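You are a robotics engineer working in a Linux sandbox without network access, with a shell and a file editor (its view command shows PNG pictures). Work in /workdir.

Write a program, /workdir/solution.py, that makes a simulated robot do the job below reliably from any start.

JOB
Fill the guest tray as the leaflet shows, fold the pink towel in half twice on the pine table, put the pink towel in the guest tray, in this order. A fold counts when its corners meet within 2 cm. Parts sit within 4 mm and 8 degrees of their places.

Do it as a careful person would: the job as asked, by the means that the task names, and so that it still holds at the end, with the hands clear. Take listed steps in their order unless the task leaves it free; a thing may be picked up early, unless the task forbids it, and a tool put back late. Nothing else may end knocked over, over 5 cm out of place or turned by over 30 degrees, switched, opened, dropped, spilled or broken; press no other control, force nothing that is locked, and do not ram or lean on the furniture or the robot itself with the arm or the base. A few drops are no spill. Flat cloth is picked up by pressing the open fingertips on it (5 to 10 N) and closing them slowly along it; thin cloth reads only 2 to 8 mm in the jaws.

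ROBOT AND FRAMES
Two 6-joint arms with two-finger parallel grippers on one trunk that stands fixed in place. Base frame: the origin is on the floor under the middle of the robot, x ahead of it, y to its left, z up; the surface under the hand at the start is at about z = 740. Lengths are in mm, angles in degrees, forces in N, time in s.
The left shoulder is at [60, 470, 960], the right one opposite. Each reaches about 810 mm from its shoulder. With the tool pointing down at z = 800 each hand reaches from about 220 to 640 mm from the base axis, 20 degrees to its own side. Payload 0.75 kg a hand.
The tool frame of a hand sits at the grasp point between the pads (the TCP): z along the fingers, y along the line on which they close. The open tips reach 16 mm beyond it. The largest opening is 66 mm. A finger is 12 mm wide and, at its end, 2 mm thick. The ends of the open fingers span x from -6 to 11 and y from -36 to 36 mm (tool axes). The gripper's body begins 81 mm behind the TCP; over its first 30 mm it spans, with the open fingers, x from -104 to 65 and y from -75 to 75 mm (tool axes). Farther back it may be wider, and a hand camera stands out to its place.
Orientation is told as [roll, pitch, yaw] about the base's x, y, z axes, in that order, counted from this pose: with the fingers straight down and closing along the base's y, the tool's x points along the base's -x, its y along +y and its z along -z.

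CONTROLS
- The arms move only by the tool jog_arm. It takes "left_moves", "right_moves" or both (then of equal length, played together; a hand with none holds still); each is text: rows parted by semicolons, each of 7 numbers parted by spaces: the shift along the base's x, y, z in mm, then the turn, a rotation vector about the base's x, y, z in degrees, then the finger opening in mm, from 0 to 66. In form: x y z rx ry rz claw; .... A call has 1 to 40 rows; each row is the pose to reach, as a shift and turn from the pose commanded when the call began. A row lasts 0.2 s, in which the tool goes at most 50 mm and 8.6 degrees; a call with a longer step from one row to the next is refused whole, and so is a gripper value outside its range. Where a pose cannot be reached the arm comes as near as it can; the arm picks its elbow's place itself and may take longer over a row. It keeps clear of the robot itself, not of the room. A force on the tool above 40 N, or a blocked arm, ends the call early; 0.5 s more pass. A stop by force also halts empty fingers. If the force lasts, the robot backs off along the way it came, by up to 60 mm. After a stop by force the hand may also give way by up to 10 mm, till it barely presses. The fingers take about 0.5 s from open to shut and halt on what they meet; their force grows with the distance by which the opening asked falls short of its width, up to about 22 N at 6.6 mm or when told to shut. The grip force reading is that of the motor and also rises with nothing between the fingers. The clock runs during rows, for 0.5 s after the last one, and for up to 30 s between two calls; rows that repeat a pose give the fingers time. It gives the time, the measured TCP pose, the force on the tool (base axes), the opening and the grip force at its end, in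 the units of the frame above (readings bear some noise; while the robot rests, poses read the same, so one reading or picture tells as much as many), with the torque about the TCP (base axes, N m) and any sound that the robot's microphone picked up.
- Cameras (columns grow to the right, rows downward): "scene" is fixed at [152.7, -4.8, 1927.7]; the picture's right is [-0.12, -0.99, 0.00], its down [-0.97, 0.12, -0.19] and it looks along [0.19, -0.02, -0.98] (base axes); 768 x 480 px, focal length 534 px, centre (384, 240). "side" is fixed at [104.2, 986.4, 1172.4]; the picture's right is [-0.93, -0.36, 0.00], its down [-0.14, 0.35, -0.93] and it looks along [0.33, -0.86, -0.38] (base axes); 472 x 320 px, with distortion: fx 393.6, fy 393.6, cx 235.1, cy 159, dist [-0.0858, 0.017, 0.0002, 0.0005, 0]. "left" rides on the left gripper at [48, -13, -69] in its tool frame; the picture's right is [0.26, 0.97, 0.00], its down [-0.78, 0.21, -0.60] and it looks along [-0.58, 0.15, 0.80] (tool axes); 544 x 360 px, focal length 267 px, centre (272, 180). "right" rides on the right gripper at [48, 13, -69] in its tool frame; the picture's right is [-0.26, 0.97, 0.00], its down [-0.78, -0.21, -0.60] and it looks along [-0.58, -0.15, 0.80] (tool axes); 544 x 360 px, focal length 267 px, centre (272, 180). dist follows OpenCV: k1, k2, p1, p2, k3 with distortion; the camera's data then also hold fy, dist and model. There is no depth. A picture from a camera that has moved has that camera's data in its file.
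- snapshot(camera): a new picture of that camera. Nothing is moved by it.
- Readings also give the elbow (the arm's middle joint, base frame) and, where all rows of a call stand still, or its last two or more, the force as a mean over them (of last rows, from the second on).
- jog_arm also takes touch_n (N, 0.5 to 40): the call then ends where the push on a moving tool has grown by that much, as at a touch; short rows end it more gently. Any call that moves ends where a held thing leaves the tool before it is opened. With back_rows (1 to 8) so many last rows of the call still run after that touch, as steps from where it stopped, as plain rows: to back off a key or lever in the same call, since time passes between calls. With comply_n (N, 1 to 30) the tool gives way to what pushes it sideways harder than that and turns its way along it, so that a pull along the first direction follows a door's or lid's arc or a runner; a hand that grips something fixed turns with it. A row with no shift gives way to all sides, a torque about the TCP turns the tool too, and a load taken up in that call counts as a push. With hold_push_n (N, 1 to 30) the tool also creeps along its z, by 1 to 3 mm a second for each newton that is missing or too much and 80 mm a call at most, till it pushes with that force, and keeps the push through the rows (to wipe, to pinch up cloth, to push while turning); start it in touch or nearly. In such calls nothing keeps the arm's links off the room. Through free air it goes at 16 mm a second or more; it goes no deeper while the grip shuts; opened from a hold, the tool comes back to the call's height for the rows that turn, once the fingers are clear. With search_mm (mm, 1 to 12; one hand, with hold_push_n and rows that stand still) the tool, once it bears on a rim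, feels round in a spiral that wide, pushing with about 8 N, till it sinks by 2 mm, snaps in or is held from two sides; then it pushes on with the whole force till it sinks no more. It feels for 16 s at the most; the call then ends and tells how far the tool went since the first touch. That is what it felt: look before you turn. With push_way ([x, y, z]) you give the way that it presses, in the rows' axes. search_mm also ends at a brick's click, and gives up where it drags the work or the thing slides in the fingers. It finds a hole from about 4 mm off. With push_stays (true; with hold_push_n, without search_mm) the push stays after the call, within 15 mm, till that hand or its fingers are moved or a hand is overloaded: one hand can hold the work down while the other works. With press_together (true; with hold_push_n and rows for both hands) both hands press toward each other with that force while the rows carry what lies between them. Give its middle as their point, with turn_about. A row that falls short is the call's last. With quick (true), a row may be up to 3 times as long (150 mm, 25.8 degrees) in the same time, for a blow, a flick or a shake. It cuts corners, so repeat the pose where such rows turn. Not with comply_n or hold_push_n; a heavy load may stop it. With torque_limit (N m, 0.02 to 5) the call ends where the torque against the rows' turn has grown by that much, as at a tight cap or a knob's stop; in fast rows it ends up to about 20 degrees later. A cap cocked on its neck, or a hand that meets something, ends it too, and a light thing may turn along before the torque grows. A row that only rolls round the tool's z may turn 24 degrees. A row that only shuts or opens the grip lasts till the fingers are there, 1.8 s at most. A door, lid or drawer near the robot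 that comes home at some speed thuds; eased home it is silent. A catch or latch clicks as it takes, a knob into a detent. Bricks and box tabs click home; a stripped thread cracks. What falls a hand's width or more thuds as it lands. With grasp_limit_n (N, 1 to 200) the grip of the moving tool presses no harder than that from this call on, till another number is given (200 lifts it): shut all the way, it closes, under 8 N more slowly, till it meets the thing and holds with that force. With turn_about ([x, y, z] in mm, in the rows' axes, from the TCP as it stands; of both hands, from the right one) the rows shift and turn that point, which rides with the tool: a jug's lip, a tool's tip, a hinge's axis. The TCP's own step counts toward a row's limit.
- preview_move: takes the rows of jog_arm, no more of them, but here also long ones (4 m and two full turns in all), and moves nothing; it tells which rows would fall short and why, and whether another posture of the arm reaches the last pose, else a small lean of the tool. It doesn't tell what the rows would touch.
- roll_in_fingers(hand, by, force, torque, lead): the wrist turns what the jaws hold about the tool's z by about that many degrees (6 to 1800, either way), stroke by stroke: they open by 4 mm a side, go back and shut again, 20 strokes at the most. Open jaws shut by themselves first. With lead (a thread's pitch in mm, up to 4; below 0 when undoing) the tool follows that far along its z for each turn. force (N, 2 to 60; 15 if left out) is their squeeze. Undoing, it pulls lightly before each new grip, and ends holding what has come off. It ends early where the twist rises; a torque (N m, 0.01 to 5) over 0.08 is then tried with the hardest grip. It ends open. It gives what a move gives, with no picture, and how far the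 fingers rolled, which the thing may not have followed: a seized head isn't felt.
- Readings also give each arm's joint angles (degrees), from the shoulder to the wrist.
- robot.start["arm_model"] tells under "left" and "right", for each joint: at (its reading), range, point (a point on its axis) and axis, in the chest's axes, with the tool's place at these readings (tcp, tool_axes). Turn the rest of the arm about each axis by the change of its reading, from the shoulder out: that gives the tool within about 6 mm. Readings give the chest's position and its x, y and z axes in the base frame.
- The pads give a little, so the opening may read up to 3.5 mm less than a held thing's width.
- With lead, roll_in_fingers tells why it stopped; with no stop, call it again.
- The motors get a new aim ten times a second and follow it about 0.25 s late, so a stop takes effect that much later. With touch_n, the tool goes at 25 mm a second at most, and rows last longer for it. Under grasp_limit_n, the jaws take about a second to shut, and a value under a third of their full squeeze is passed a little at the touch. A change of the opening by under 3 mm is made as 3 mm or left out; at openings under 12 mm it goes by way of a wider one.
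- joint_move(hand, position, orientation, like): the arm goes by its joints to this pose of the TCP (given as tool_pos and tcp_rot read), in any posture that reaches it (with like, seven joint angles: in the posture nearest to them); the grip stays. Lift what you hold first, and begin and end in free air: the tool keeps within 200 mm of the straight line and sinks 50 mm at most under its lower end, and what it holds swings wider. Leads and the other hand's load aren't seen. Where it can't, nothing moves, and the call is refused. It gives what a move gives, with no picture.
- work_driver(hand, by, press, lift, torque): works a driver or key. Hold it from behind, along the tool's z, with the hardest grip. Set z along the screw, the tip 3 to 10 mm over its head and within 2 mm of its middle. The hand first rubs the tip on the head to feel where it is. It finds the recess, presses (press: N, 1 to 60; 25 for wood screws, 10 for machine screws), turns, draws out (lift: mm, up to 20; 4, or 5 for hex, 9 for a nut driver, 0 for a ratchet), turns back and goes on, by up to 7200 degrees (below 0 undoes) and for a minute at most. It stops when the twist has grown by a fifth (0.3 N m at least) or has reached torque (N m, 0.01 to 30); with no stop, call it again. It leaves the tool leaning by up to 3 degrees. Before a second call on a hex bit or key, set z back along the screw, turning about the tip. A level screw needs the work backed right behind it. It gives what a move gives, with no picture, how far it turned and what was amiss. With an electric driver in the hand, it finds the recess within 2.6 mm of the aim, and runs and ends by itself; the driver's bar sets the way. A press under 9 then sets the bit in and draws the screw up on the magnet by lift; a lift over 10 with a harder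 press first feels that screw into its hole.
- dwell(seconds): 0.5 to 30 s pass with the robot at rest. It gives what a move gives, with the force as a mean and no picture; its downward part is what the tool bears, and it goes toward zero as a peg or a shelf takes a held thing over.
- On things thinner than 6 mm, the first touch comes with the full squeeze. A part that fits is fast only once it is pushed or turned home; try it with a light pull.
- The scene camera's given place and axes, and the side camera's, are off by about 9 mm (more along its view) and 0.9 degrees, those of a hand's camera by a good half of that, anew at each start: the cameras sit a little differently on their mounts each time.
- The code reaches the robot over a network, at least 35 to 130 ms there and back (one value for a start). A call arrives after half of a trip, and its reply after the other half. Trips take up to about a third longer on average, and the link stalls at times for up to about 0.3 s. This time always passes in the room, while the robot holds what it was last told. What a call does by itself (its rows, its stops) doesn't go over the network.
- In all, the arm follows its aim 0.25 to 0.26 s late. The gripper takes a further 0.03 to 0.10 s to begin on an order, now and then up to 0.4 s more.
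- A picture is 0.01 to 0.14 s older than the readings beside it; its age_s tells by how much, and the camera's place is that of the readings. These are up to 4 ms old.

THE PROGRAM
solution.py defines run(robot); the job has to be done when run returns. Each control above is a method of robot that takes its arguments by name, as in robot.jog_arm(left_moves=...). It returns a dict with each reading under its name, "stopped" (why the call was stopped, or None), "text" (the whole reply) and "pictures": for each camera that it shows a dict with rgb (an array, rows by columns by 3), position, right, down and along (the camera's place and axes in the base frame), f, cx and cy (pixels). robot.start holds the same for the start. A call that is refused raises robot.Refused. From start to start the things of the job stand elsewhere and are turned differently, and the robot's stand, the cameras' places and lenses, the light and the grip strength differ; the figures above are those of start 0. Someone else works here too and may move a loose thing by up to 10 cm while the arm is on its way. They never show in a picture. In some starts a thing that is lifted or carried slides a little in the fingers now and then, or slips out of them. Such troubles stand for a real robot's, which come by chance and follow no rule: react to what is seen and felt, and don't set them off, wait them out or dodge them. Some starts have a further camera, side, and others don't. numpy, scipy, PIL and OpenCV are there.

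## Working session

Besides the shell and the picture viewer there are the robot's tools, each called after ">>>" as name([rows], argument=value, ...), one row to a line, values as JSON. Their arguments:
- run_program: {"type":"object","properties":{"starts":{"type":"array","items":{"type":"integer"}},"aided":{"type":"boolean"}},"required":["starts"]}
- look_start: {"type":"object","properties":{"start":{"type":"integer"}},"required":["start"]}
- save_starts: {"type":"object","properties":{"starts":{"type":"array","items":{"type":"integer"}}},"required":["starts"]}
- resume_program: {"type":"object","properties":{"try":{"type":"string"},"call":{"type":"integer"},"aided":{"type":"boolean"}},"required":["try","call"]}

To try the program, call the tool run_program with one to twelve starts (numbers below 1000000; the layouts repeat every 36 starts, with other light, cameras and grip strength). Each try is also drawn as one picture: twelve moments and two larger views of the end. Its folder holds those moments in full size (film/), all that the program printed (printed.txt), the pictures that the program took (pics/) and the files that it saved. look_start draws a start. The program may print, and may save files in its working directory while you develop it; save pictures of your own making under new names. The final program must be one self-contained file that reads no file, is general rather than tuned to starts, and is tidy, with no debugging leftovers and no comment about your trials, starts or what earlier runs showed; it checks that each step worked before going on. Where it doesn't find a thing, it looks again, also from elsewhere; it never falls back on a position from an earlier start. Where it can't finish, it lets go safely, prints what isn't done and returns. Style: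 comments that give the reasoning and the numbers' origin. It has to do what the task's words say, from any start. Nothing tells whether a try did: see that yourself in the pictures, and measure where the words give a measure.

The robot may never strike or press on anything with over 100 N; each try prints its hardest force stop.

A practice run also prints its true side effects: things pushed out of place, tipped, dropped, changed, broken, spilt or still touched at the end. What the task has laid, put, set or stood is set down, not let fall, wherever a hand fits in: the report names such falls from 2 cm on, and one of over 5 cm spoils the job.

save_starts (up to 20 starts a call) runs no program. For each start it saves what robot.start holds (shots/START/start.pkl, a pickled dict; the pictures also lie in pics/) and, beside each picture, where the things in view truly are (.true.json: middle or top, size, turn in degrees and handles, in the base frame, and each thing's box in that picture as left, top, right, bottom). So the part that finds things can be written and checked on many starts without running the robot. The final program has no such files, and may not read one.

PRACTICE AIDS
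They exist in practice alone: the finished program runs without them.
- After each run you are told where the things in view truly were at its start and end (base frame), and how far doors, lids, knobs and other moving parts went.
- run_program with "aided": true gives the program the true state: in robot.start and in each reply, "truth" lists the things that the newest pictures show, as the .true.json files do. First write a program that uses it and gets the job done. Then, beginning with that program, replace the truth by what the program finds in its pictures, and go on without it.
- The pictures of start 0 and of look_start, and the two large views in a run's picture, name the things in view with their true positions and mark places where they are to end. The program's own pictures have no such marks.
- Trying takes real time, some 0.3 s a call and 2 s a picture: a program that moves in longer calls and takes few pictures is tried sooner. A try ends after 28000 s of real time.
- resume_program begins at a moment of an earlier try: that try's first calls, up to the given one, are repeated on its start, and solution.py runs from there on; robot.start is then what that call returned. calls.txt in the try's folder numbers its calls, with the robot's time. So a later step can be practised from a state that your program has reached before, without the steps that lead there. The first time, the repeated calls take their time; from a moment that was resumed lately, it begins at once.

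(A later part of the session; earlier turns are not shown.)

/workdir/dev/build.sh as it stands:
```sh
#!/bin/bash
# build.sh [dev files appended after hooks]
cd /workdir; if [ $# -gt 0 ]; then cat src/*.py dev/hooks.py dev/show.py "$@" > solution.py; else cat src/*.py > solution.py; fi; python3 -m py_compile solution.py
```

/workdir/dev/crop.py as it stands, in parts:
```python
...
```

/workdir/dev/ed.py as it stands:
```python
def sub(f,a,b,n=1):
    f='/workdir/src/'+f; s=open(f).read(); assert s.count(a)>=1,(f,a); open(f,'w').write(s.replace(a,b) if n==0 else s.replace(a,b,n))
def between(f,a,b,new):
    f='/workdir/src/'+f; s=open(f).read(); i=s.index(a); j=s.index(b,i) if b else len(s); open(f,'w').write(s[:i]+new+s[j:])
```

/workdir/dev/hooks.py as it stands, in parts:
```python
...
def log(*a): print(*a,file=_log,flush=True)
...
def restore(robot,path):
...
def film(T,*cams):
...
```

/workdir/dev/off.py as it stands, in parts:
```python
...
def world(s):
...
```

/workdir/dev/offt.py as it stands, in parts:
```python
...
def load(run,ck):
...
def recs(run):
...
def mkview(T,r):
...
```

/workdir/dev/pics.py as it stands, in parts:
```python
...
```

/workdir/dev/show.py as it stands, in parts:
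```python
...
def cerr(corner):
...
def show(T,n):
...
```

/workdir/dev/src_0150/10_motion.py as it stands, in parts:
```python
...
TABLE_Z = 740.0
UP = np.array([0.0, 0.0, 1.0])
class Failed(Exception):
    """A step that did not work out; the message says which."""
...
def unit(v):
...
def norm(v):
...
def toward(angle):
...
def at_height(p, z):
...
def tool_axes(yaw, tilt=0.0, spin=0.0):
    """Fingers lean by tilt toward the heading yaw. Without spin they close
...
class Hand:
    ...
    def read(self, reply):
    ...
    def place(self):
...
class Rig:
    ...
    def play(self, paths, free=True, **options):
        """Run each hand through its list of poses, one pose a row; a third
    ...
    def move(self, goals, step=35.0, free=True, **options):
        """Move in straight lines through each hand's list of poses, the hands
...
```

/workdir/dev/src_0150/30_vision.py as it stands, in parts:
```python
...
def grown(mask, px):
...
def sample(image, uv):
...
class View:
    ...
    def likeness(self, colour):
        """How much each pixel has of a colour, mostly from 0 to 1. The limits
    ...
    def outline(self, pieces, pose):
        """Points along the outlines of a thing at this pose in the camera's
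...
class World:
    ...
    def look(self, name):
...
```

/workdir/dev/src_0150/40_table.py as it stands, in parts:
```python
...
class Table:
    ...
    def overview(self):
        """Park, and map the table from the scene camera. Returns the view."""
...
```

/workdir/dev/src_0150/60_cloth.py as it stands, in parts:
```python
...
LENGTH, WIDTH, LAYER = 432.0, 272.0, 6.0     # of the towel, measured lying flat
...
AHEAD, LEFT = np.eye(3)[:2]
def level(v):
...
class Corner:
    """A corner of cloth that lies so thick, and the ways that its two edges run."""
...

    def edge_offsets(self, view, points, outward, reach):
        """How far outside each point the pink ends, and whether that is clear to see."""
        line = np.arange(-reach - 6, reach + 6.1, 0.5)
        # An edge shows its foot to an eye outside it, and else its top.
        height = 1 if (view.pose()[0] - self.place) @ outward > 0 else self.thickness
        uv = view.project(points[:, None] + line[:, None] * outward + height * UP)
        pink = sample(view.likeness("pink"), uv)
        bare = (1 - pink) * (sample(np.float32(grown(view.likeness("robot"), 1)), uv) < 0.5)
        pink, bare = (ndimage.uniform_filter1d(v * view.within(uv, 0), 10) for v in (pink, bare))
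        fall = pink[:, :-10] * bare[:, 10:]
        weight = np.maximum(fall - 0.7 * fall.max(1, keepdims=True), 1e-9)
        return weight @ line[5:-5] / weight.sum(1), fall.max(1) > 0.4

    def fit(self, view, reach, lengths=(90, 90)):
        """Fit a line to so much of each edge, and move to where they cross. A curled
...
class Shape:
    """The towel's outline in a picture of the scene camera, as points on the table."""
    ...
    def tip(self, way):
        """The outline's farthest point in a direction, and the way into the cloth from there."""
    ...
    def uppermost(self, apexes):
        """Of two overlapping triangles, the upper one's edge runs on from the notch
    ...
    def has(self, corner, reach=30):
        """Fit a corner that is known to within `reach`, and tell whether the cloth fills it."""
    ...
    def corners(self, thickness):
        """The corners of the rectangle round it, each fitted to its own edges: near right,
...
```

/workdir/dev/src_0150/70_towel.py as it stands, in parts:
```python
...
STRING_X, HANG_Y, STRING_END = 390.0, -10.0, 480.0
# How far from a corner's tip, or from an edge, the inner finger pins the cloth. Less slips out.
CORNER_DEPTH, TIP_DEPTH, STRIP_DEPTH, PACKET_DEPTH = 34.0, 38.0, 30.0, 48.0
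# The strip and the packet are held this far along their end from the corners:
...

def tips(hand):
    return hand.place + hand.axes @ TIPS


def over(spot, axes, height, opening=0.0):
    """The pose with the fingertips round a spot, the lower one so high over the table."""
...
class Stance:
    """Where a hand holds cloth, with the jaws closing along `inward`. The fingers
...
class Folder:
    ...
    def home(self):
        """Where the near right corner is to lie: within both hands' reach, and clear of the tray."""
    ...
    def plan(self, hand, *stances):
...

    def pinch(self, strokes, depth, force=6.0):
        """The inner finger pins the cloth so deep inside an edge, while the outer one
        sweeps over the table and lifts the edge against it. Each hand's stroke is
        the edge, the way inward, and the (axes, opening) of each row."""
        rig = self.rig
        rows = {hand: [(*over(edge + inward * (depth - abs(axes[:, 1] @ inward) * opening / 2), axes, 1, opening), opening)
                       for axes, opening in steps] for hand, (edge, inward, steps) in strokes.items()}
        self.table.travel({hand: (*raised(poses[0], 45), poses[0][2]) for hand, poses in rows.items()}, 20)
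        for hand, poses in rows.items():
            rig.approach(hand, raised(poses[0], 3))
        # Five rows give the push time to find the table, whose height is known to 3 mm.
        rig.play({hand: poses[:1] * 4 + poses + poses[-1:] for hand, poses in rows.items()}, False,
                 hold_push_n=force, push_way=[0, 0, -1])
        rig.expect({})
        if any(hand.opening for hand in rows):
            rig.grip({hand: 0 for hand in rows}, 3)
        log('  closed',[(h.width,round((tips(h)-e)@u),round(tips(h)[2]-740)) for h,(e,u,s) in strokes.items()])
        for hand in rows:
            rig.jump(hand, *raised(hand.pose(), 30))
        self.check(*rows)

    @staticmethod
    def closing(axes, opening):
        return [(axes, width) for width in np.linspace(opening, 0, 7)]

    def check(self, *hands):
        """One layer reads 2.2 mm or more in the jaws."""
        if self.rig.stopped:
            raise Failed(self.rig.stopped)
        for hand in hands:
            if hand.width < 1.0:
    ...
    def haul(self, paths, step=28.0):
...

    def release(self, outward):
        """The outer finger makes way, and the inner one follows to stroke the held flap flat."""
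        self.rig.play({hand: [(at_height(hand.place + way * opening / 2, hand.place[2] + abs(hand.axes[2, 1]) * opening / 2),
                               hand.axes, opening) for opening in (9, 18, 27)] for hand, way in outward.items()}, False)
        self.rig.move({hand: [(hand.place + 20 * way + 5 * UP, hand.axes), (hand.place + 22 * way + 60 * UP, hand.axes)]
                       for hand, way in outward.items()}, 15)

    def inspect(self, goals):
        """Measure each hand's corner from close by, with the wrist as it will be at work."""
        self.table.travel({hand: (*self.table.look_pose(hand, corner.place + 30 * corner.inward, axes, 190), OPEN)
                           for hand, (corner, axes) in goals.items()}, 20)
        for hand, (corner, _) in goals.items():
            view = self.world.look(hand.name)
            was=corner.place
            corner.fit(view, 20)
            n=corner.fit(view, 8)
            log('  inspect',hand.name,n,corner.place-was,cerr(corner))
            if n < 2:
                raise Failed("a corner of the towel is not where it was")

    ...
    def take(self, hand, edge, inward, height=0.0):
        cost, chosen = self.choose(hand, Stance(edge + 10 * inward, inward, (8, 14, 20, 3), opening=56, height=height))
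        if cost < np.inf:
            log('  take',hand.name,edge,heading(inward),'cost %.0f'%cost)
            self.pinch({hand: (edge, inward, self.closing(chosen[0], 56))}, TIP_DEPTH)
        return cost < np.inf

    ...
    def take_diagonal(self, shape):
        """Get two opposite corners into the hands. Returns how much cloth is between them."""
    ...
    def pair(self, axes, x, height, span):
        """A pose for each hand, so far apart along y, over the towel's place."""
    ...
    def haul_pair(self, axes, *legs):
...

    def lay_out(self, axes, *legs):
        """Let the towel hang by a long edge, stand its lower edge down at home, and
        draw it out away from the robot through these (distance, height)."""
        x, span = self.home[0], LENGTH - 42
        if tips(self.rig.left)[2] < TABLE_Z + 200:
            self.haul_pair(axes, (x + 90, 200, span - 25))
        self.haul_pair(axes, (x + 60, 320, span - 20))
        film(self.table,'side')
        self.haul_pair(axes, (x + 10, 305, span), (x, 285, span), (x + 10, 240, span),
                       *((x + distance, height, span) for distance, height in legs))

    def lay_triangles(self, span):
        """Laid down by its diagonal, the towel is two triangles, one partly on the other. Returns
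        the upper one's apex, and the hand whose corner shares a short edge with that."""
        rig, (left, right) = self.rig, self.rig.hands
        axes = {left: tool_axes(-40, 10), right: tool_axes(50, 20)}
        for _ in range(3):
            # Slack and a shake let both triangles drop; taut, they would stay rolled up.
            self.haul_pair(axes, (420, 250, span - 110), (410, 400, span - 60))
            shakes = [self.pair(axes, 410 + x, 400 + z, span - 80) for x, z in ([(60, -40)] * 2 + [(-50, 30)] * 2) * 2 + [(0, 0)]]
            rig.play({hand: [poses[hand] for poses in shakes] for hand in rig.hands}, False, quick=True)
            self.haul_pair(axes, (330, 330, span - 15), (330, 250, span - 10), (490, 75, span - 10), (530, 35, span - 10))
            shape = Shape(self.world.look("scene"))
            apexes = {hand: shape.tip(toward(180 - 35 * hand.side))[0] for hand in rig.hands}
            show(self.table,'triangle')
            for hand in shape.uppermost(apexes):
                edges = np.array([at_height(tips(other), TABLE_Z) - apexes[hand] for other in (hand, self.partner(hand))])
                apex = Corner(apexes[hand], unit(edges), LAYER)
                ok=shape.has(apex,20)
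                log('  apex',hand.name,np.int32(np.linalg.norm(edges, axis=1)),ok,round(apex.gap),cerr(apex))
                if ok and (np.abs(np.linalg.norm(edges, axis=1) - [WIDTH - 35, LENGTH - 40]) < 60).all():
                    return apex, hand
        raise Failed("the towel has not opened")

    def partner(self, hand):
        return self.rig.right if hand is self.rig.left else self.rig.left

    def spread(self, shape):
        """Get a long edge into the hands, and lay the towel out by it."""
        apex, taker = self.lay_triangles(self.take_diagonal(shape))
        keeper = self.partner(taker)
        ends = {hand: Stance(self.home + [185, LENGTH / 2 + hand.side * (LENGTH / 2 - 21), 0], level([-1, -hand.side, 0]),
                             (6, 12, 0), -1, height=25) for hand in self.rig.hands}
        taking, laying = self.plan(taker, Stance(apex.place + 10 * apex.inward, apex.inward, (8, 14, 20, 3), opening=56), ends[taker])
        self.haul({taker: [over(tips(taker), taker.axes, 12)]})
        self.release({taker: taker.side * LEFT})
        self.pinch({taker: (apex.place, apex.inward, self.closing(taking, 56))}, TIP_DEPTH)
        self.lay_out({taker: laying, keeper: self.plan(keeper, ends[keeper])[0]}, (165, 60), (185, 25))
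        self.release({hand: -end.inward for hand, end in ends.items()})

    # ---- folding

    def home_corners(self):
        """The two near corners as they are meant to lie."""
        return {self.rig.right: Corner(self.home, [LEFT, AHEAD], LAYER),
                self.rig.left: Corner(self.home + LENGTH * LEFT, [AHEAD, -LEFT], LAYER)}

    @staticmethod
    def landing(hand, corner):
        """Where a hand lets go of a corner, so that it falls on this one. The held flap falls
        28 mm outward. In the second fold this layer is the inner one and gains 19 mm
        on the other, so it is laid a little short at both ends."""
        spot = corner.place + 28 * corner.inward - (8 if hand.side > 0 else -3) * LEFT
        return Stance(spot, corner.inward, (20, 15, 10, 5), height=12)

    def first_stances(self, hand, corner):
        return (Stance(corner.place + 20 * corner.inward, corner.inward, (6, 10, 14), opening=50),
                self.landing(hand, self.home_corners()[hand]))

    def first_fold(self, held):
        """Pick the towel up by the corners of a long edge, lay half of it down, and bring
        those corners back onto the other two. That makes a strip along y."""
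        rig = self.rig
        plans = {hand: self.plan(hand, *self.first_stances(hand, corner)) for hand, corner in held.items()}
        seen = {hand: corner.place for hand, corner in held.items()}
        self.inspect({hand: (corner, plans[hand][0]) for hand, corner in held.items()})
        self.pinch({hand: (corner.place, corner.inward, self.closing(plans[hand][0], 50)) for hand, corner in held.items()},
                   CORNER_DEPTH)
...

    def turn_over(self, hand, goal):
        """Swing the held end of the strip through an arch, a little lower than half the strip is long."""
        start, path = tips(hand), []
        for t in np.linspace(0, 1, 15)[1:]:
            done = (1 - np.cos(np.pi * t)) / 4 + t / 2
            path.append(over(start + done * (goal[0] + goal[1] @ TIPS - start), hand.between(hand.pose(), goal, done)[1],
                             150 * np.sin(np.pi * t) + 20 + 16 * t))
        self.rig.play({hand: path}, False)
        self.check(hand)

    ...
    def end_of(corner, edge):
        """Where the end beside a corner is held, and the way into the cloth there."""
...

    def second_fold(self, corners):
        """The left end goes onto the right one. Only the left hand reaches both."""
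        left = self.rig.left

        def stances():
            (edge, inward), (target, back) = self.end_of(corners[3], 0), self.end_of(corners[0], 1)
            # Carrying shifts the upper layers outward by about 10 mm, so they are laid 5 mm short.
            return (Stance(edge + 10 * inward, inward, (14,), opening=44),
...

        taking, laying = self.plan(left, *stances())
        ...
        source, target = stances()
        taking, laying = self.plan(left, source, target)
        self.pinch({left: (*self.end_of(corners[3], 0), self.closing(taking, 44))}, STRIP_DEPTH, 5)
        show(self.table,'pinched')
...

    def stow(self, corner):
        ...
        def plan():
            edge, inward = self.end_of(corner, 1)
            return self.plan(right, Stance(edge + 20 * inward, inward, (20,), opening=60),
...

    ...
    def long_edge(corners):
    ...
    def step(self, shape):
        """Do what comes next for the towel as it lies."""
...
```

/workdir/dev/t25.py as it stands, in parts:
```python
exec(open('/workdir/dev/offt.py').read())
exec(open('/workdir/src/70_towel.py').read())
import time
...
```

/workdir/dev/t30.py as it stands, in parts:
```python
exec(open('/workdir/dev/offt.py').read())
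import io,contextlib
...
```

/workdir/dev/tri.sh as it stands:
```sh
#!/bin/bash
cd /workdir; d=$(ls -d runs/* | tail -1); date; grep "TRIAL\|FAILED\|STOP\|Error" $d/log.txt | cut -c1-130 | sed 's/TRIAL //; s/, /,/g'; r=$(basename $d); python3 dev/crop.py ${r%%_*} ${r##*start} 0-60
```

```bash
/workdir/dev/tri.sh
```

```text
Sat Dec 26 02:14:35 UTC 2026
x d54 W64 l3 a14 f7 r z0 3 lean 3 went [31,6,-3] z 3 w 8.2 8.4 corner [0,-13,0] after [-2,3,0] 
x d54 W64 l3 a14 f7 l z0 3 lean 3 went [31,1,-6] z 1 w 9.4 3.3 corner [2,-12,8] after [-7,6,0] 
y d54 W64 l3 a14 f7 r z0 3 lean 3 went [4,35,-3] z 4 w 4.2 4.0 corner [-11,1,0] after [-2,20,0] 
y d54 W64 l3 a14 f7 l z0 3 lean 3 went [4,31,-5] z 1 w 7.3 5.5 corner [-13,-4,3] after [-6,3,0] 
x d42 W54 l4 a14 f7 r z0 3 lean 4 went [22,9,-3] z 4 w 7.5 4.0 corner [-8,-26,2] after [-12,-13,0] 
x d42 W54 l4 a14 f7 l z0 3 lean 4 went [28,-1,-8] z 1 w 6.8 3.9 corner [3,-15,2] after [-8,-3,0] 
x d30 W44 l5 a14 f7 r z0 3 lean 5 went [21,9,-1] z 4 w 2.9 2.9 corner [1,-6,1] after [-1,-5,0] 
x d30 W44 l5 a14 f7 l z0 3 lean 5 went [21,0,-6] z 2 w 4.6 3.9 corner [3,-13,2] after [0,-2,0] 
b d54 W64 l3 a14 f7 r z0 3 lean 3 went [21,30,-2] z 4 w 3.1 3.1 corner [-2,4,6] after [1,1,0] 
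b d54 W64 l3 a14 f7 l z0 3 lean 3 went [26,21,-5] z 2 w 5.1 5.1 corner [0,-2,5] after [4,1,0] 
y d30 W44 l5 a14 f7 r z0 3 lean 5 went [3,27,-1] z 4 w 5.2 4.0 corner [-11,2,-2] after [-5,1,0] 
y d30 W44 l5 a14 f7 l z0 3 lean 5 went [5,21,-6] z 1 w 7.2 4.2 corner [-21,-11,12] after [-8,0,0] 
```

View /workdir/view/a.png

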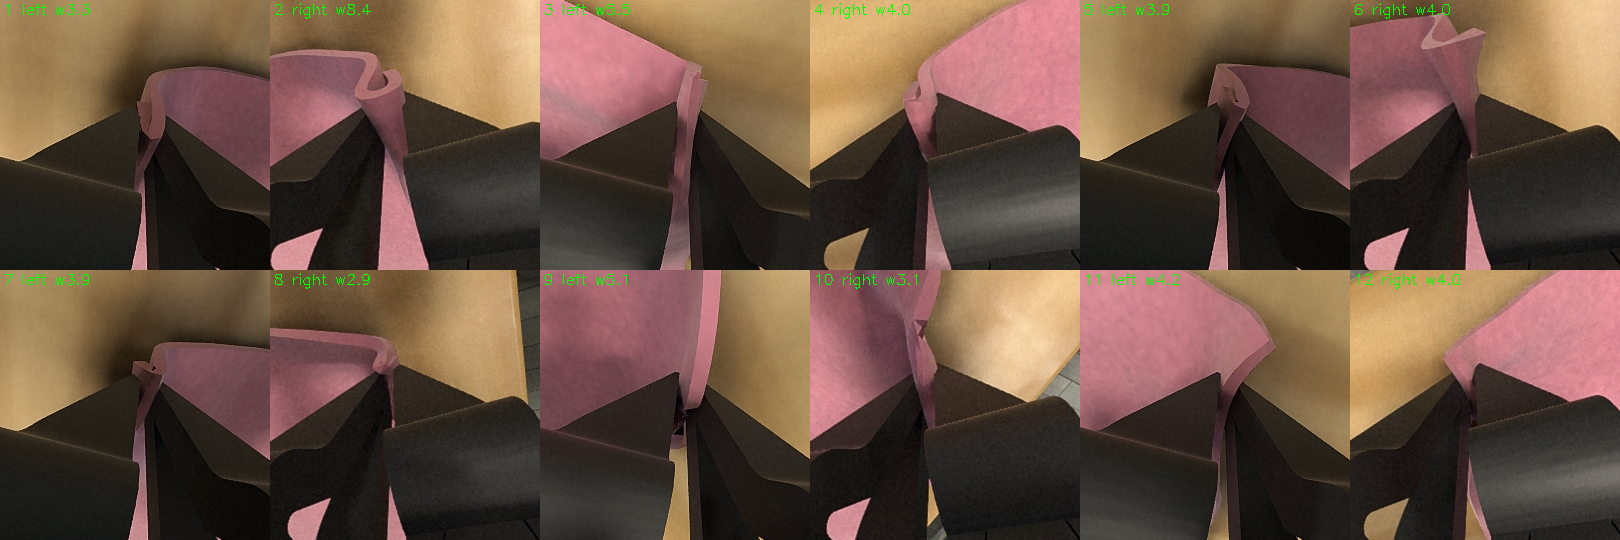

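```bash
cd /workdir; cat > /tmp/e.py <<'EOF'
exec(open('/workdir/dev/ed.py').read())
f='70_towel.py'
between(f,'# How far from a corner','def tips(','''# How far inside a tip or an edge the inner finger pins the cloth. Less slips out.
EDGE_DEPTH, TIP_DEPTH, PACKET_DEPTH = 30.0, 40.0, 48.0
# How far along an edge from its corner one layer is held, and the strip and the
# packet. These are held near enough to their middle to hang straight.
BESIDE, ASIDE = 16.0, 55.0


''')
sub(f,'def pinch(self, strokes, depth, force=6.0):','def pinch(self, strokes, depth, force=7.0):')
sub(f,'np.linspace(opening, 0, 7)]\n\n    def check','np.linspace(opening, 0, 9)]\n\n    def check')
between(f,'    def release(self','    def inspect(','''    def release(self, outward):
        """The pinch in reverse: the inner finger stays, and the cloth unrolls after the outer one."""
        self.rig.play({hand: [(at_height(hand.place + way * opening / 2, hand.place[2] + abs(hand.axes[2, 1]) * opening / 2),
                               hand.axes, opening) for opening in (11, 22, 33, 44)] for hand, way in outward.items()}, False)
        self.rig.move({hand: [(hand.place + 15 * way + 60 * UP, hand.axes)] for hand, way in outward.items()}, 15)

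''')
sub(f,'Stance(edge + 10 * inward, inward, (8, 14, 20, 3), opening=56, height=height)','Stance(edge + 10 * inward, inward, (5, 10, 15, 20), opening=56, height=height)')
between(f,'    def lay_out(','    def partner(','''    def lay_out(self, axes, *legs):
        """Let the towel hang by a long edge, and lay it out away from the robot through these
        (distance, height). Its lower edge meets the table on the move, so that it trails."""
        x, span = self.home[0], LENGTH - 2 * BESIDE - 10
        if tips(self.rig.left)[2] < TABLE_Z + 200:
            self.haul_pair(axes, (x + 90, 200, span - 25))
        self.haul_pair(axes, (x + 60, 320, span - 20))
        film(self.table,'side')
        self.haul_pair(axes, (x - 20, 310, span), (x - 25, 290, span), (x + 30, 225, span),
                       *((x + distance, height, span) for distance, height in legs))

    def lay_triangles(self, span):
        """Laid down by its diagonal, the towel is two triangles, one partly on the other. Returns
        the upper one's apex, and the hand whose corner shares a short edge with that."""
        rig, (left, right) = self.rig, self.rig.hands
        axes = {left: tool_axes(0, 5), right: tool_axes(0, 20)}
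        for slack in (90, 200):
            # Slack and a shake let both triangles drop; taut, they would stay rolled up.
            self.haul_pair(axes, (420, 250, span - 110), (410, 380 + slack / 3, span - slack))
            shakes = [self.pair(axes, 410 + x, 380 + slack / 3 + z, span - slack) for x, z in ([(60, -40)] * 2 + [(-50, 30)] * 2) * 2 + [(0, 0)]]
            rig.play({hand: [poses[hand] for poses in shakes] for hand in rig.hands}, False, quick=True)
            film(self.table,'side')
            self.haul_pair(axes, (300, 350, span - 15), (290, 320, span - 10), (370, 220, span - 10), (500, 75, span - 10), (530, 35, span - 10))
            shape = Shape(self.world.look("scene"))
            apexes = {hand: shape.tip(toward(180 - 35 * hand.side))[0] for hand in rig.hands}
            show(self.table,'triangle')
            for hand in shape.uppermost(apexes):
                edges = np.array([at_height(tips(other), TABLE_Z) - apexes[hand] for other in (self.partner(hand), hand)])
                apex = Corner(apexes[hand], unit(edges), LAYER)
                ok=shape.has(apex,20)
                log('  apex',hand.name,np.int32(np.linalg.norm(edges, axis=1)),ok,round(apex.gap),cerr(apex))
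                if ok and (np.abs(np.linalg.norm(edges, axis=1) - [LENGTH - 45, WIDTH - 50]) < [60, 100]).all():
                    return apex, hand
        raise Failed("the towel has not opened")

''')
between(f,'    def spread(self','    def turn_over(','''    def spread(self, shape):
        """Get a long edge into the hands, and lay the towel out by it."""
        apex, taker = self.lay_triangles(self.take_diagonal(shape))
        keeper = self.partner(taker)
        edge, inward = apex.beside(0, BESIDE + 6)
        end = Stance(self.home + [185, LENGTH / 2 + taker.side * (LENGTH / 2 - 21), 0], level([-1, -taker.side, 0]), (6, 12, 0), -1, height=25)
        taking, laying = self.plan(taker, Stance(edge + 10 * inward, inward, (4, 8, 12), opening=56), end)
        self.haul({taker: [over(tips(taker), taker.axes, 12)]})
        self.release({taker: taker.side * LEFT})
        self.pinch({taker: (edge, inward, self.closing(taking, 56))}, TIP_DEPTH)
        self.lay_out({taker: laying, keeper: keeper.axes}, (165, 70), (185, 25))
        self.release({taker: -end.inward, keeper: keeper.side * LEFT})

    # ---- folding

    def home_corners(self):
        """The two near corners as they are meant to lie."""
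        return {self.rig.right: Corner(self.home, [LEFT, AHEAD], LAYER),
                self.rig.left: Corner(self.home + LENGTH * LEFT, [AHEAD, -LEFT], LAYER)}

    @staticmethod
    def near_edge(hand, corner):
        """Where a hand holds the near edge beside its corner, and the way into the cloth there."""
        return corner.beside(0 if hand.side < 0 else 1, BESIDE)

    def landing(self, hand, corner):
        """Where a hand lets go of a corner, so that it falls on this one."""
        edge, inward = self.near_edge(hand, corner)
        return Stance(edge + EDGE_DEPTH * inward, inward, (5, 10), height=LAYER + 8)

    def first_stances(self, hand, corner):
        edge, inward = self.near_edge(hand, corner)
        return Stance(edge + 8 * inward, inward, (5, 9), opening=44), self.landing(hand, self.home_corners()[hand])

    def first_fold(self, held):
        """Pick the towel up by the corners of a long edge, lay half of it down, and bring
        those corners back onto the other two. That makes a strip along y."""
        rig = self.rig
        plans = {hand: self.plan(hand, *self.first_stances(hand, corner)) for hand, corner in held.items()}
        seen = {hand: corner.place for hand, corner in held.items()}
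        self.inspect({hand: (corner, plans[hand][0]) for hand, corner in held.items()})
        self.pinch({hand: (*self.near_edge(hand, corner), self.closing(plans[hand][0], 44)) for hand, corner in held.items()},
                   EDGE_DEPTH)
        axes = {hand: plans[hand][1] for hand in rig.hands}
        for _ in range(3):
            self.lay_out(axes, (160, 100))
            shape, lower = Shape(self.world.look("scene")), self.home_corners()
            ok=[shape.has(corner, 45) for corner in lower.values()]
            show(self.table,'half %s %s'%(ok,[(c.place,round(c.gap),cerr(c)) for c in lower.values()]))
            if all(ok) and self.long_edge(lower):
                break
        else:
            raise Failed("the towel does not hang flat")
        for hand in rig.hands:    # the scene camera errs here as it did at the corners now held
            lower[hand].place = lower[hand].place + held[hand].place - seen[hand]
        # The hands stop short, where the lower corners still show, since those may have been dragged.
        self.haul({hand: [over(self.landing(hand, corner).spot + short * AHEAD, axes[hand], height)
                          for short, height in ((90, 92), (60, 66), (35, 38))] for hand, corner in lower.items()}, 20)
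        for hand, corner in lower.items():
            was=corner.place
            n=corner.fit(self.world.look(hand.name), 16, (44, 80) if hand is rig.left else (80, 44))
            log('  hover',hand.name,n,corner.place-was,cerr(corner))
        ends = {hand: self.landing(hand, corner) for hand, corner in lower.items()}
        self.haul({hand: [over(end.spot, axes[hand], end.height + more) for more in (10, 0)] for hand, end in ends.items()}, 12)
        log('  landed',[(np.round(h.place-over(e.spot,axes[h],e.height)[0],1).tolist(),h.width) for h,e in ends.items()]); show(self.table,'landed')
        self.release({hand: -end.inward for hand, end in ends.items()})

''')
between(f,'    @staticmethod\n    def end_of','    def second_fold','')
sub(f,'self.end_of(corners[3], 0), self.end_of(corners[0], 1)','corners[3].beside(0, ASIDE), corners[0].beside(1, ASIDE)')
sub(f,'*self.end_of(corners[3], 0)','*corners[3].beside(0, ASIDE)')
sub(f,'self.end_of(corner, 1)','corner.beside(1, ASIDE)',0)
sub(f,'STRIP_DEPTH','EDGE_DEPTH',0)
sub('60_cloth.py','''    def edge_offsets(''','''    def beside(self, edge, distance):
        """The point so far along one of its edges, and the way into the cloth there."""
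        along, other = self.edges[edge], self.edges[1 - edge]
        return self.place + distance * along, unit(other - along * (along @ other))

    def edge_offsets(''')
EOF
python3 /tmp/e.py; cat > dev/exp18.py <<'EOF'
@guarded
def run(robot):
    F=restore(robot,'/workdir/runs/032_start29/ck_flat.pkl'); T=F.table; T.side=False; log('RESUMED 0'); F.folds=0
    for F.rounds in range(4):
        shape=Shape(T.overview()); F.centre=shape.outline.mean(0)
        if F.folds==3 or F.rounds>F.folds: break
        F.spread=lambda s:None
        F.step(shape)
    show(T,'DONE')
EOF
dev/build.sh dev/exp18.py; cat > dev/lg.sh <<'EOF'
#!/bin/bash
cd /workdir; d=${1:+runs/$1}; d=${d:-$(ls -d runs/* | tail -1)}; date; sed -n '/^FILLED\|^RESUMED/,$p' $d/log.txt | grep -v "^LOOK\|^FILM\|   fit\|CHECKPOINT\|  plan" | sed 's/np.float64//g; s/array//g; s/, /,/g; s/  */ /g' | cut -c1-${W:-190}
EOF
chmod +x dev/lg.sh
```

```text
(no output)
```

>>> resume_program(try="032_start29", call=434, aided=true)

```text
start 29: the program ran to its end; ended at 686 s after 1 calls; force stops 0; side effects: none; picture: runs/035_start29/film.png
truly, at the start (base frame, mm): soap dish middle [442.0, 399.0, 750.0], turned -50.0 degrees; guest soap middle [653.0, 260.0, 752.0], turned 67.0 degrees; tumbler middle [552.0, 171.0, 784.0], turned 143.0 degrees; guest lotion middle [301.0, 148.0, 780.0], turned 109.0 degrees; guest shampoo middle [532.0, 280.0, 780.0], turned 28.0 degrees; pink towel middle [470.0, 4.0, 760.0], its own corners [[352.0, 36.0, 743.0], [432.0, -59.0, 743.0], [567.0, -128.0, 744.0], [370.0, 14.0, 764.0]], 28% lying open; pine table top [615.0, -100.0, 740.0], turned -90.0 degrees; guest tray top [445.0, -338.0, 745.0], turned -90.0 degrees
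truly, at the end (base frame, mm): soap dish middle [367.0, -481.0, 755.0], turned 90.0 degrees; guest soap middle [365.0, -483.0, 761.0], turned 90.0 degrees; tumbler middle [536.0, -481.0, 789.0], turned 16.0 degrees; guest lotion middle [459.0, -460.0, 784.0], turned -36.0 degrees; guest shampoo middle [458.0, -503.0, 784.0], turned -71.0 degrees; pink towel middle [444.0, 221.0, 743.0], its own corners [[569.0, 1.0, 743.0], [293.0, 11.0, 743.0], [324.0, 445.0, 743.0], [597.0, 430.0, 745.0]], 100% lying open; pine table top [615.0, -100.0, 740.0], turned -90.0 degrees; guest tray top [445.0, -338.0, 745.0], turned -90.0 degrees; guest tray middle [445.0, -385.0, 752.0], turned -90.0 degrees
CRASH AttributeError("Can't get local object 'run.<locals>.<lambda>'")
```

```bash
/workdir/dev/lg.sh; cd /workdir; grep -c . runs/035_start29/log.txt; grep "^LOOK" runs/035_start29/log.txt | awk '{printf "%s:%s ",$2,$3}'
```

```text
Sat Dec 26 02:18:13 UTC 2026
RESUMED 0
STEP folds 0 area 1.04 [3,3,3,5] t685 open 1.00 [[569,1,743],[293,11,743],[324,445,743],[597,430,745]] [27.4,26.7]
Traceback (most recent call last):
 File "solution.py",line 2123,in run
 try: main(Recorder(robot))
 ~~~~^^^^^^^^^^^^^^^^^
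 File "solution.py",line 2176,in run
 F.step(shape)
 ~~~~~~^^^^^^^
 File "solution.py",line 2040,in step
 checkpoint('flat_%d'%self.rounds,self)
 ~~~~~~~~~~^^^^^^^^^^^^^^^^^^^^^^^^^^^^
 File "solution.py",line 2140,in checkpoint
 with open('ck_%s.pkl'%name,'wb') as f: _P(f).dump((n,obj))
 ~~~~~~~~~~^^^^^^^^^
AttributeError: Can't get local object 'run.<locals>.<lambda>'

18
0:scene 
```

```bash
cd /workdir; sed -i 's/F.spread=lambda s:None/Folder.spread=lambda f,s:None/' dev/exp18.py; dev/build.sh dev/exp18.py
```

```text
(no output)
```

>>> resume_program(try="032_start29", call=434, aided=true)

```text
start 29: the program ran to its end; ended at 691 s after 4 calls; force stops 0; side effects: none; picture: runs/036_start29/film.png
truly, at the start (base frame, mm): soap dish middle [442.0, 399.0, 750.0], turned -50.0 degrees; guest soap middle [653.0, 260.0, 752.0], turned 67.0 degrees; tumbler middle [552.0, 171.0, 784.0], turned 143.0 degrees; guest lotion middle [301.0, 148.0, 780.0], turned 109.0 degrees; guest shampoo middle [532.0, 280.0, 780.0], turned 28.0 degrees; pink towel middle [470.0, 4.0, 760.0], its own corners [[352.0, 36.0, 743.0], [432.0, -59.0, 743.0], [567.0, -128.0, 744.0], [370.0, 14.0, 764.0]], 28% lying open; pine table top [615.0, -100.0, 740.0], turned -90.0 degrees; guest tray top [445.0, -338.0, 745.0], turned -90.0 degrees
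truly, at the end (base frame, mm): soap dish middle [367.0, -481.0, 755.0], turned 90.0 degrees; guest soap middle [365.0, -483.0, 761.0], turned 90.0 degrees; tumbler middle [536.0, -481.0, 789.0], turned 16.0 degrees; guest lotion middle [459.0, -460.0, 784.0], turned -36.0 degrees; guest shampoo middle [458.0, -503.0, 784.0], turned -71.0 degrees; pink towel middle [444.0, 221.0, 743.0], its own corners [[569.0, 1.0, 743.0], [293.0, 11.0, 743.0], [324.0, 445.0, 743.0], [597.0, 430.0, 745.0]], 100% lying open; pine table top [615.0, -100.0, 740.0], turned -90.0 degrees; guest tray top [445.0, -338.0, 745.0], turned -90.0 degrees; guest tray middle [445.0, -385.0, 752.0], turned -90.0 degrees
FAILED a corner of the towel is not where it was
```

```bash
/workdir/dev/lg.sh; cd /workdir; grep "^LOOK" runs/036_start29/log.txt | awk '{printf "%s:%s ",$2,$3}'
```

```text
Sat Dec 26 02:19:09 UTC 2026
RESUMED 0
STEP folds 0 area 1.04 [3,3,3,5] t685 open 1.00 [[569,1,743],[293,11,743],[324,445,743],[597,430,745]] [27.4,26.7]
 inspect right 2 [0.7 1.5 0. ] err [[0,-3,-3]]
 inspect left 1 [ 0.7 -0. 0. ] err [[-4,1,-3]]
FAILED a corner of the towel is not where it was
0:scene 1:right 2:left 
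```

```bash
cd /workdir; python3 dev/pics.py 036 29 1-2
```

```text
(no output)
```

View /workdir/view/a.png

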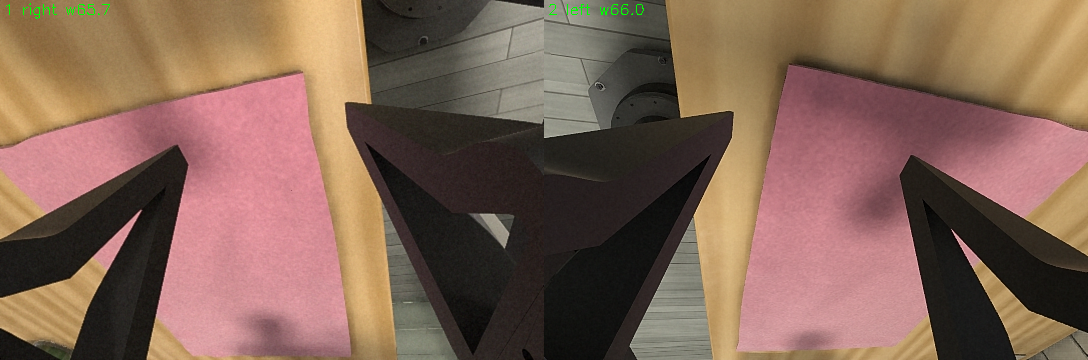

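```bash
cd /workdir; cat > dev/t31.py <<'EOF'
exec(open('/workdir/dev/offt.py').read())
F=load('036_start29','flat_0'); T=F.table; D=recs('036_start29'); sh=Shape(mkview(T,D[0])); cs=sh.corners(6)
v=mkview(T,D[2]); c=cs[3]
for e,o in zip(c.edges,c.edges[::-1]):
    out=unit(e*(e@o)-o); al=np.arange(10,91,4.0); print(*c.edge_offsets(v,c.place+al[:,None]*e,out,20),sep='\n')
cv2.imwrite('/workdir/view/a.png',np.hstack([np.uint8(255*v.likeness('pink')),np.uint8(255*v.likeness('robot'))]))
for p in ((330,90),(300,100),(270,85),(400,130),(230,200),(200,130)): print(p,[round(float(m[p[1],p[0]]),2) for m in (v.red,v.blue,v.light)])
EOF
python3 dev/t31.py
```

```text
[-3.4 -2.6 -5.  -0.9 -0.8 -3.1 -1.7 -1.2 -1.2 -1.9 -3.1 -1.7 -4.3 -0.9 -1.1 -1.2 -3.7 -1.  -1.2 -0.8 -0.5]
[ True  True False False False False False False False False False False False False False False False False False False False]
[0.3 0.7 0.8 1.  1.1 1.4 1.3 1.3 1.3 1.3 1.3 1.3 1.3 1.4 1.5 1.1 1.4 1.7 1.6 1.4 1.5]
[ True  True  True  True  True  True  True  True  True  True  True  True  True  True  True  True  True  True  True  True  True]
(330, 90) [0.27, 0.52, -0.35]
(300, 100) [0.26, 0.51, -0.3]
(270, 85) [0.26, 0.53, -0.3]
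(400, 130) [0.22, 0.49, -0.39]
(230, 200) [0.22, 0.48, 0.15]
(200, 130) [-0.03, 0.08, 0.12]
```

View /workdir/view/a.png

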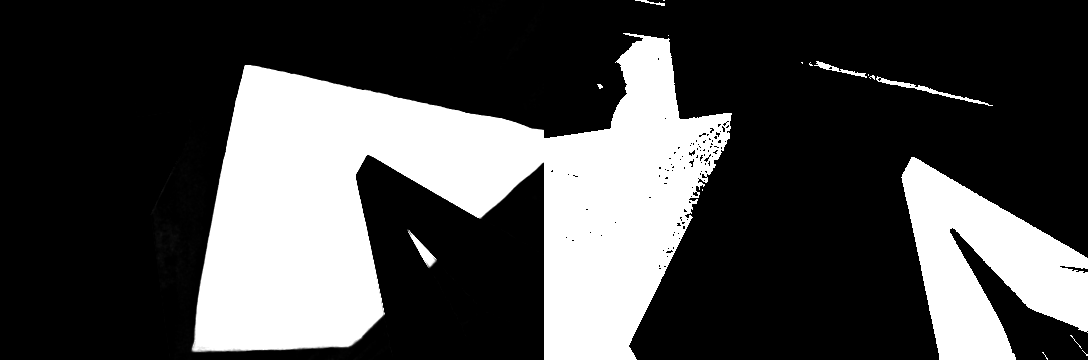

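```bash
cd /workdir; cat > /tmp/e.py <<'EOF'
exec(open('/workdir/dev/ed.py').read())
sub('60_cloth.py','''        bare = (1 - pink) * (sample(np.float32(grown(view.likeness("robot"), 1)), uv) < 0.5)
''','''        # The thin shadow along an edge is as dark as the robot, but not as wide.
        thin = 5 if view.hand else 2
        robot = grown(~grown(~grown(view.likeness("robot"), 1), thin), thin)
        bare = (1 - pink) * (sample(np.float32(robot), uv) < 0.5)
''')
EOF
python3 /tmp/e.py; python3 dev/t31.py | head -2; dev/build.sh dev/exp18.py
```

```text
[-3.4 -3.4 -3.3 -3.3 -3.1 -3.4 -3.  -3.1 -2.9 -3.2 -3.2 -3.  -3.3 -3.3 -3.2 -3.4 -3.3 -3.4 -3.3 -2.7 -3. ]
[ True  True  True  True  True  True  True  True  True  True  True  True  True  True  True  True  True  True  True  True  True]
```

>>> resume_program(try="032_start29", call=434, aided=true)

```text
start 29: the program ran to its end; ended at 793 s after 57 calls; force stops 0; side effects: none; picture: runs/037_start29/film.png
truly, at the start (base frame, mm): soap dish middle [442.0, 399.0, 750.0], turned -50.0 degrees; guest soap middle [653.0, 260.0, 752.0], turned 67.0 degrees; tumbler middle [552.0, 171.0, 784.0], turned 143.0 degrees; guest lotion middle [301.0, 148.0, 780.0], turned 109.0 degrees; guest shampoo middle [532.0, 280.0, 780.0], turned 28.0 degrees; pink towel middle [470.0, 4.0, 760.0], its own corners [[352.0, 36.0, 743.0], [432.0, -59.0, 743.0], [567.0, -128.0, 744.0], [370.0, 14.0, 764.0]], 28% lying open; pine table top [615.0, -100.0, 740.0], turned -90.0 degrees; guest tray top [445.0, -338.0, 745.0], turned -90.0 degrees
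truly, at the end (base frame, mm): soap dish middle [367.0, -481.0, 755.0], turned 90.0 degrees; guest soap middle [365.0, -483.0, 761.0], turned 90.0 degrees; tumbler middle [536.0, -481.0, 789.0], turned 16.0 degrees; guest lotion middle [459.0, -460.0, 784.0], turned -36.0 degrees; guest shampoo middle [458.0, -503.0, 784.0], turned -71.0 degrees; pink towel middle [426.0, -317.0, 760.0], its own corners [[317.0, -258.0, 748.0], [314.0, -271.0, 766.0], [317.0, -271.0, 772.0], [333.0, -259.0, 773.0]], 26% lying open; pine table top [615.0, -100.0, 740.0], turned -90.0 degrees; guest tray top [445.0, -338.0, 745.0], turned -90.0 degrees; guest tray middle [445.0, -385.0, 752.0], turned -90.0 degrees
```

```bash
/workdir/dev/lg.sh; cd /workdir; grep "^LOOK" runs/037_start29/log.txt | awk '{printf "%s:%s ",$2,$3}'
```

```text
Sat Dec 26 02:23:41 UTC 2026
RESUMED 0
STEP folds 0 area 1.04 [3,3,3,5] t685 open 1.00 [[569,1,743],[293,11,743],[324,445,743],[597,430,745]] [27.4,26.7]
 inspect right 2 [0.7 1.5 0. ] err [[0,-3,-3]]
 inspect left 2 [ 0.3 -3.7 0. ] err [[-4,-3,-3]]
 closed [(3.9,28,5),(6.6,31,2)]
half [np.True_,np.True_] [(([315.6,-13. ,740. ]),4,'err [[-2,-5,-4]]'),(([329.2,424.8,740. ]),3,'err [[-2,-1,-3]]')] t710 open 0.73 [[318,-8,744],[499,10,835],[331,426,743],[494,412,849]] [3
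 hover right 2 [-0.5 -0.9 0. ] err [[-2,-4,-4]]
 hover left 2 [-1.3 0.8 0. ] err [[-3,-4,-3]]
 landed [([-0.8,-0.0,0.7],3.9),([1.2,-0.1,1.7],3.1)]
landed t715 open 0.52 pairs [24,5,4] [32,-11,19] [3.1,3.9]
STEP folds 1 area 0.54 [2,2,4,5] t722 open 0.52 pairs [6,3,6] [5,-2,9] [43.6,43.9]
 sides [437 133 436 135] area 1.05
 inspect left 2 [ 2.6 -1.6 0. ] err [[1,-4,-3],[-5,-7,-9]]
 inspect left 2 [ 1.1 -1.3 0. ] err [[-6,2,-12],[-1,0,-3]]
 closed [(7.9,26,4)]
pinched t739 open 0.51 pairs [6,3,6] [9,-21,20] [4.5,43.9]
 landed [ 3.4 -0.3 2.1] 3.8
STEP folds 2 area 0.27 [1,1,7,5] t751 open 0.27 stack [317,-7,743] [[5,4,6],[11,1,15],[3,17,20]] max 18 [44.1,43.9]
 sides [218 132 216 147] area 0.99
 inspect right 2 [ 1.1 -3.1 0. ] err [[0,-3,-3],[-5,-7,-9],[-11,-4,-18],[-3,-20,-23]]
 closed [(14.2,40,8)]
scooped t766 open 0.26 stack [328,-3,744] [[1,0,9],[-2,1,36],[-10,20,41]] max 23 [44.1,13.9]
hanging t775 open 0.09 stack [510,-283,991] [[1,-10,9],[42,14,36],[20,-2,45]] max 48 [44.1,11.2]
laid t779 open 0.24 stack [340,-278,758] [[1,-11,9],[36,6,42],[18,-4,46]] max 39 [44.1,11.5]
DONE t792 open 0.26 stack [317,-258,748] [[-3,-13,18],[0,-13,24],[16,-1,25]] max 22 [44.1,29.8]
0:scene 1:right 2:left 3:scene 5:right 6:left 8:scene 9:left 10:left 12:scene 13:right 17:scene 
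```

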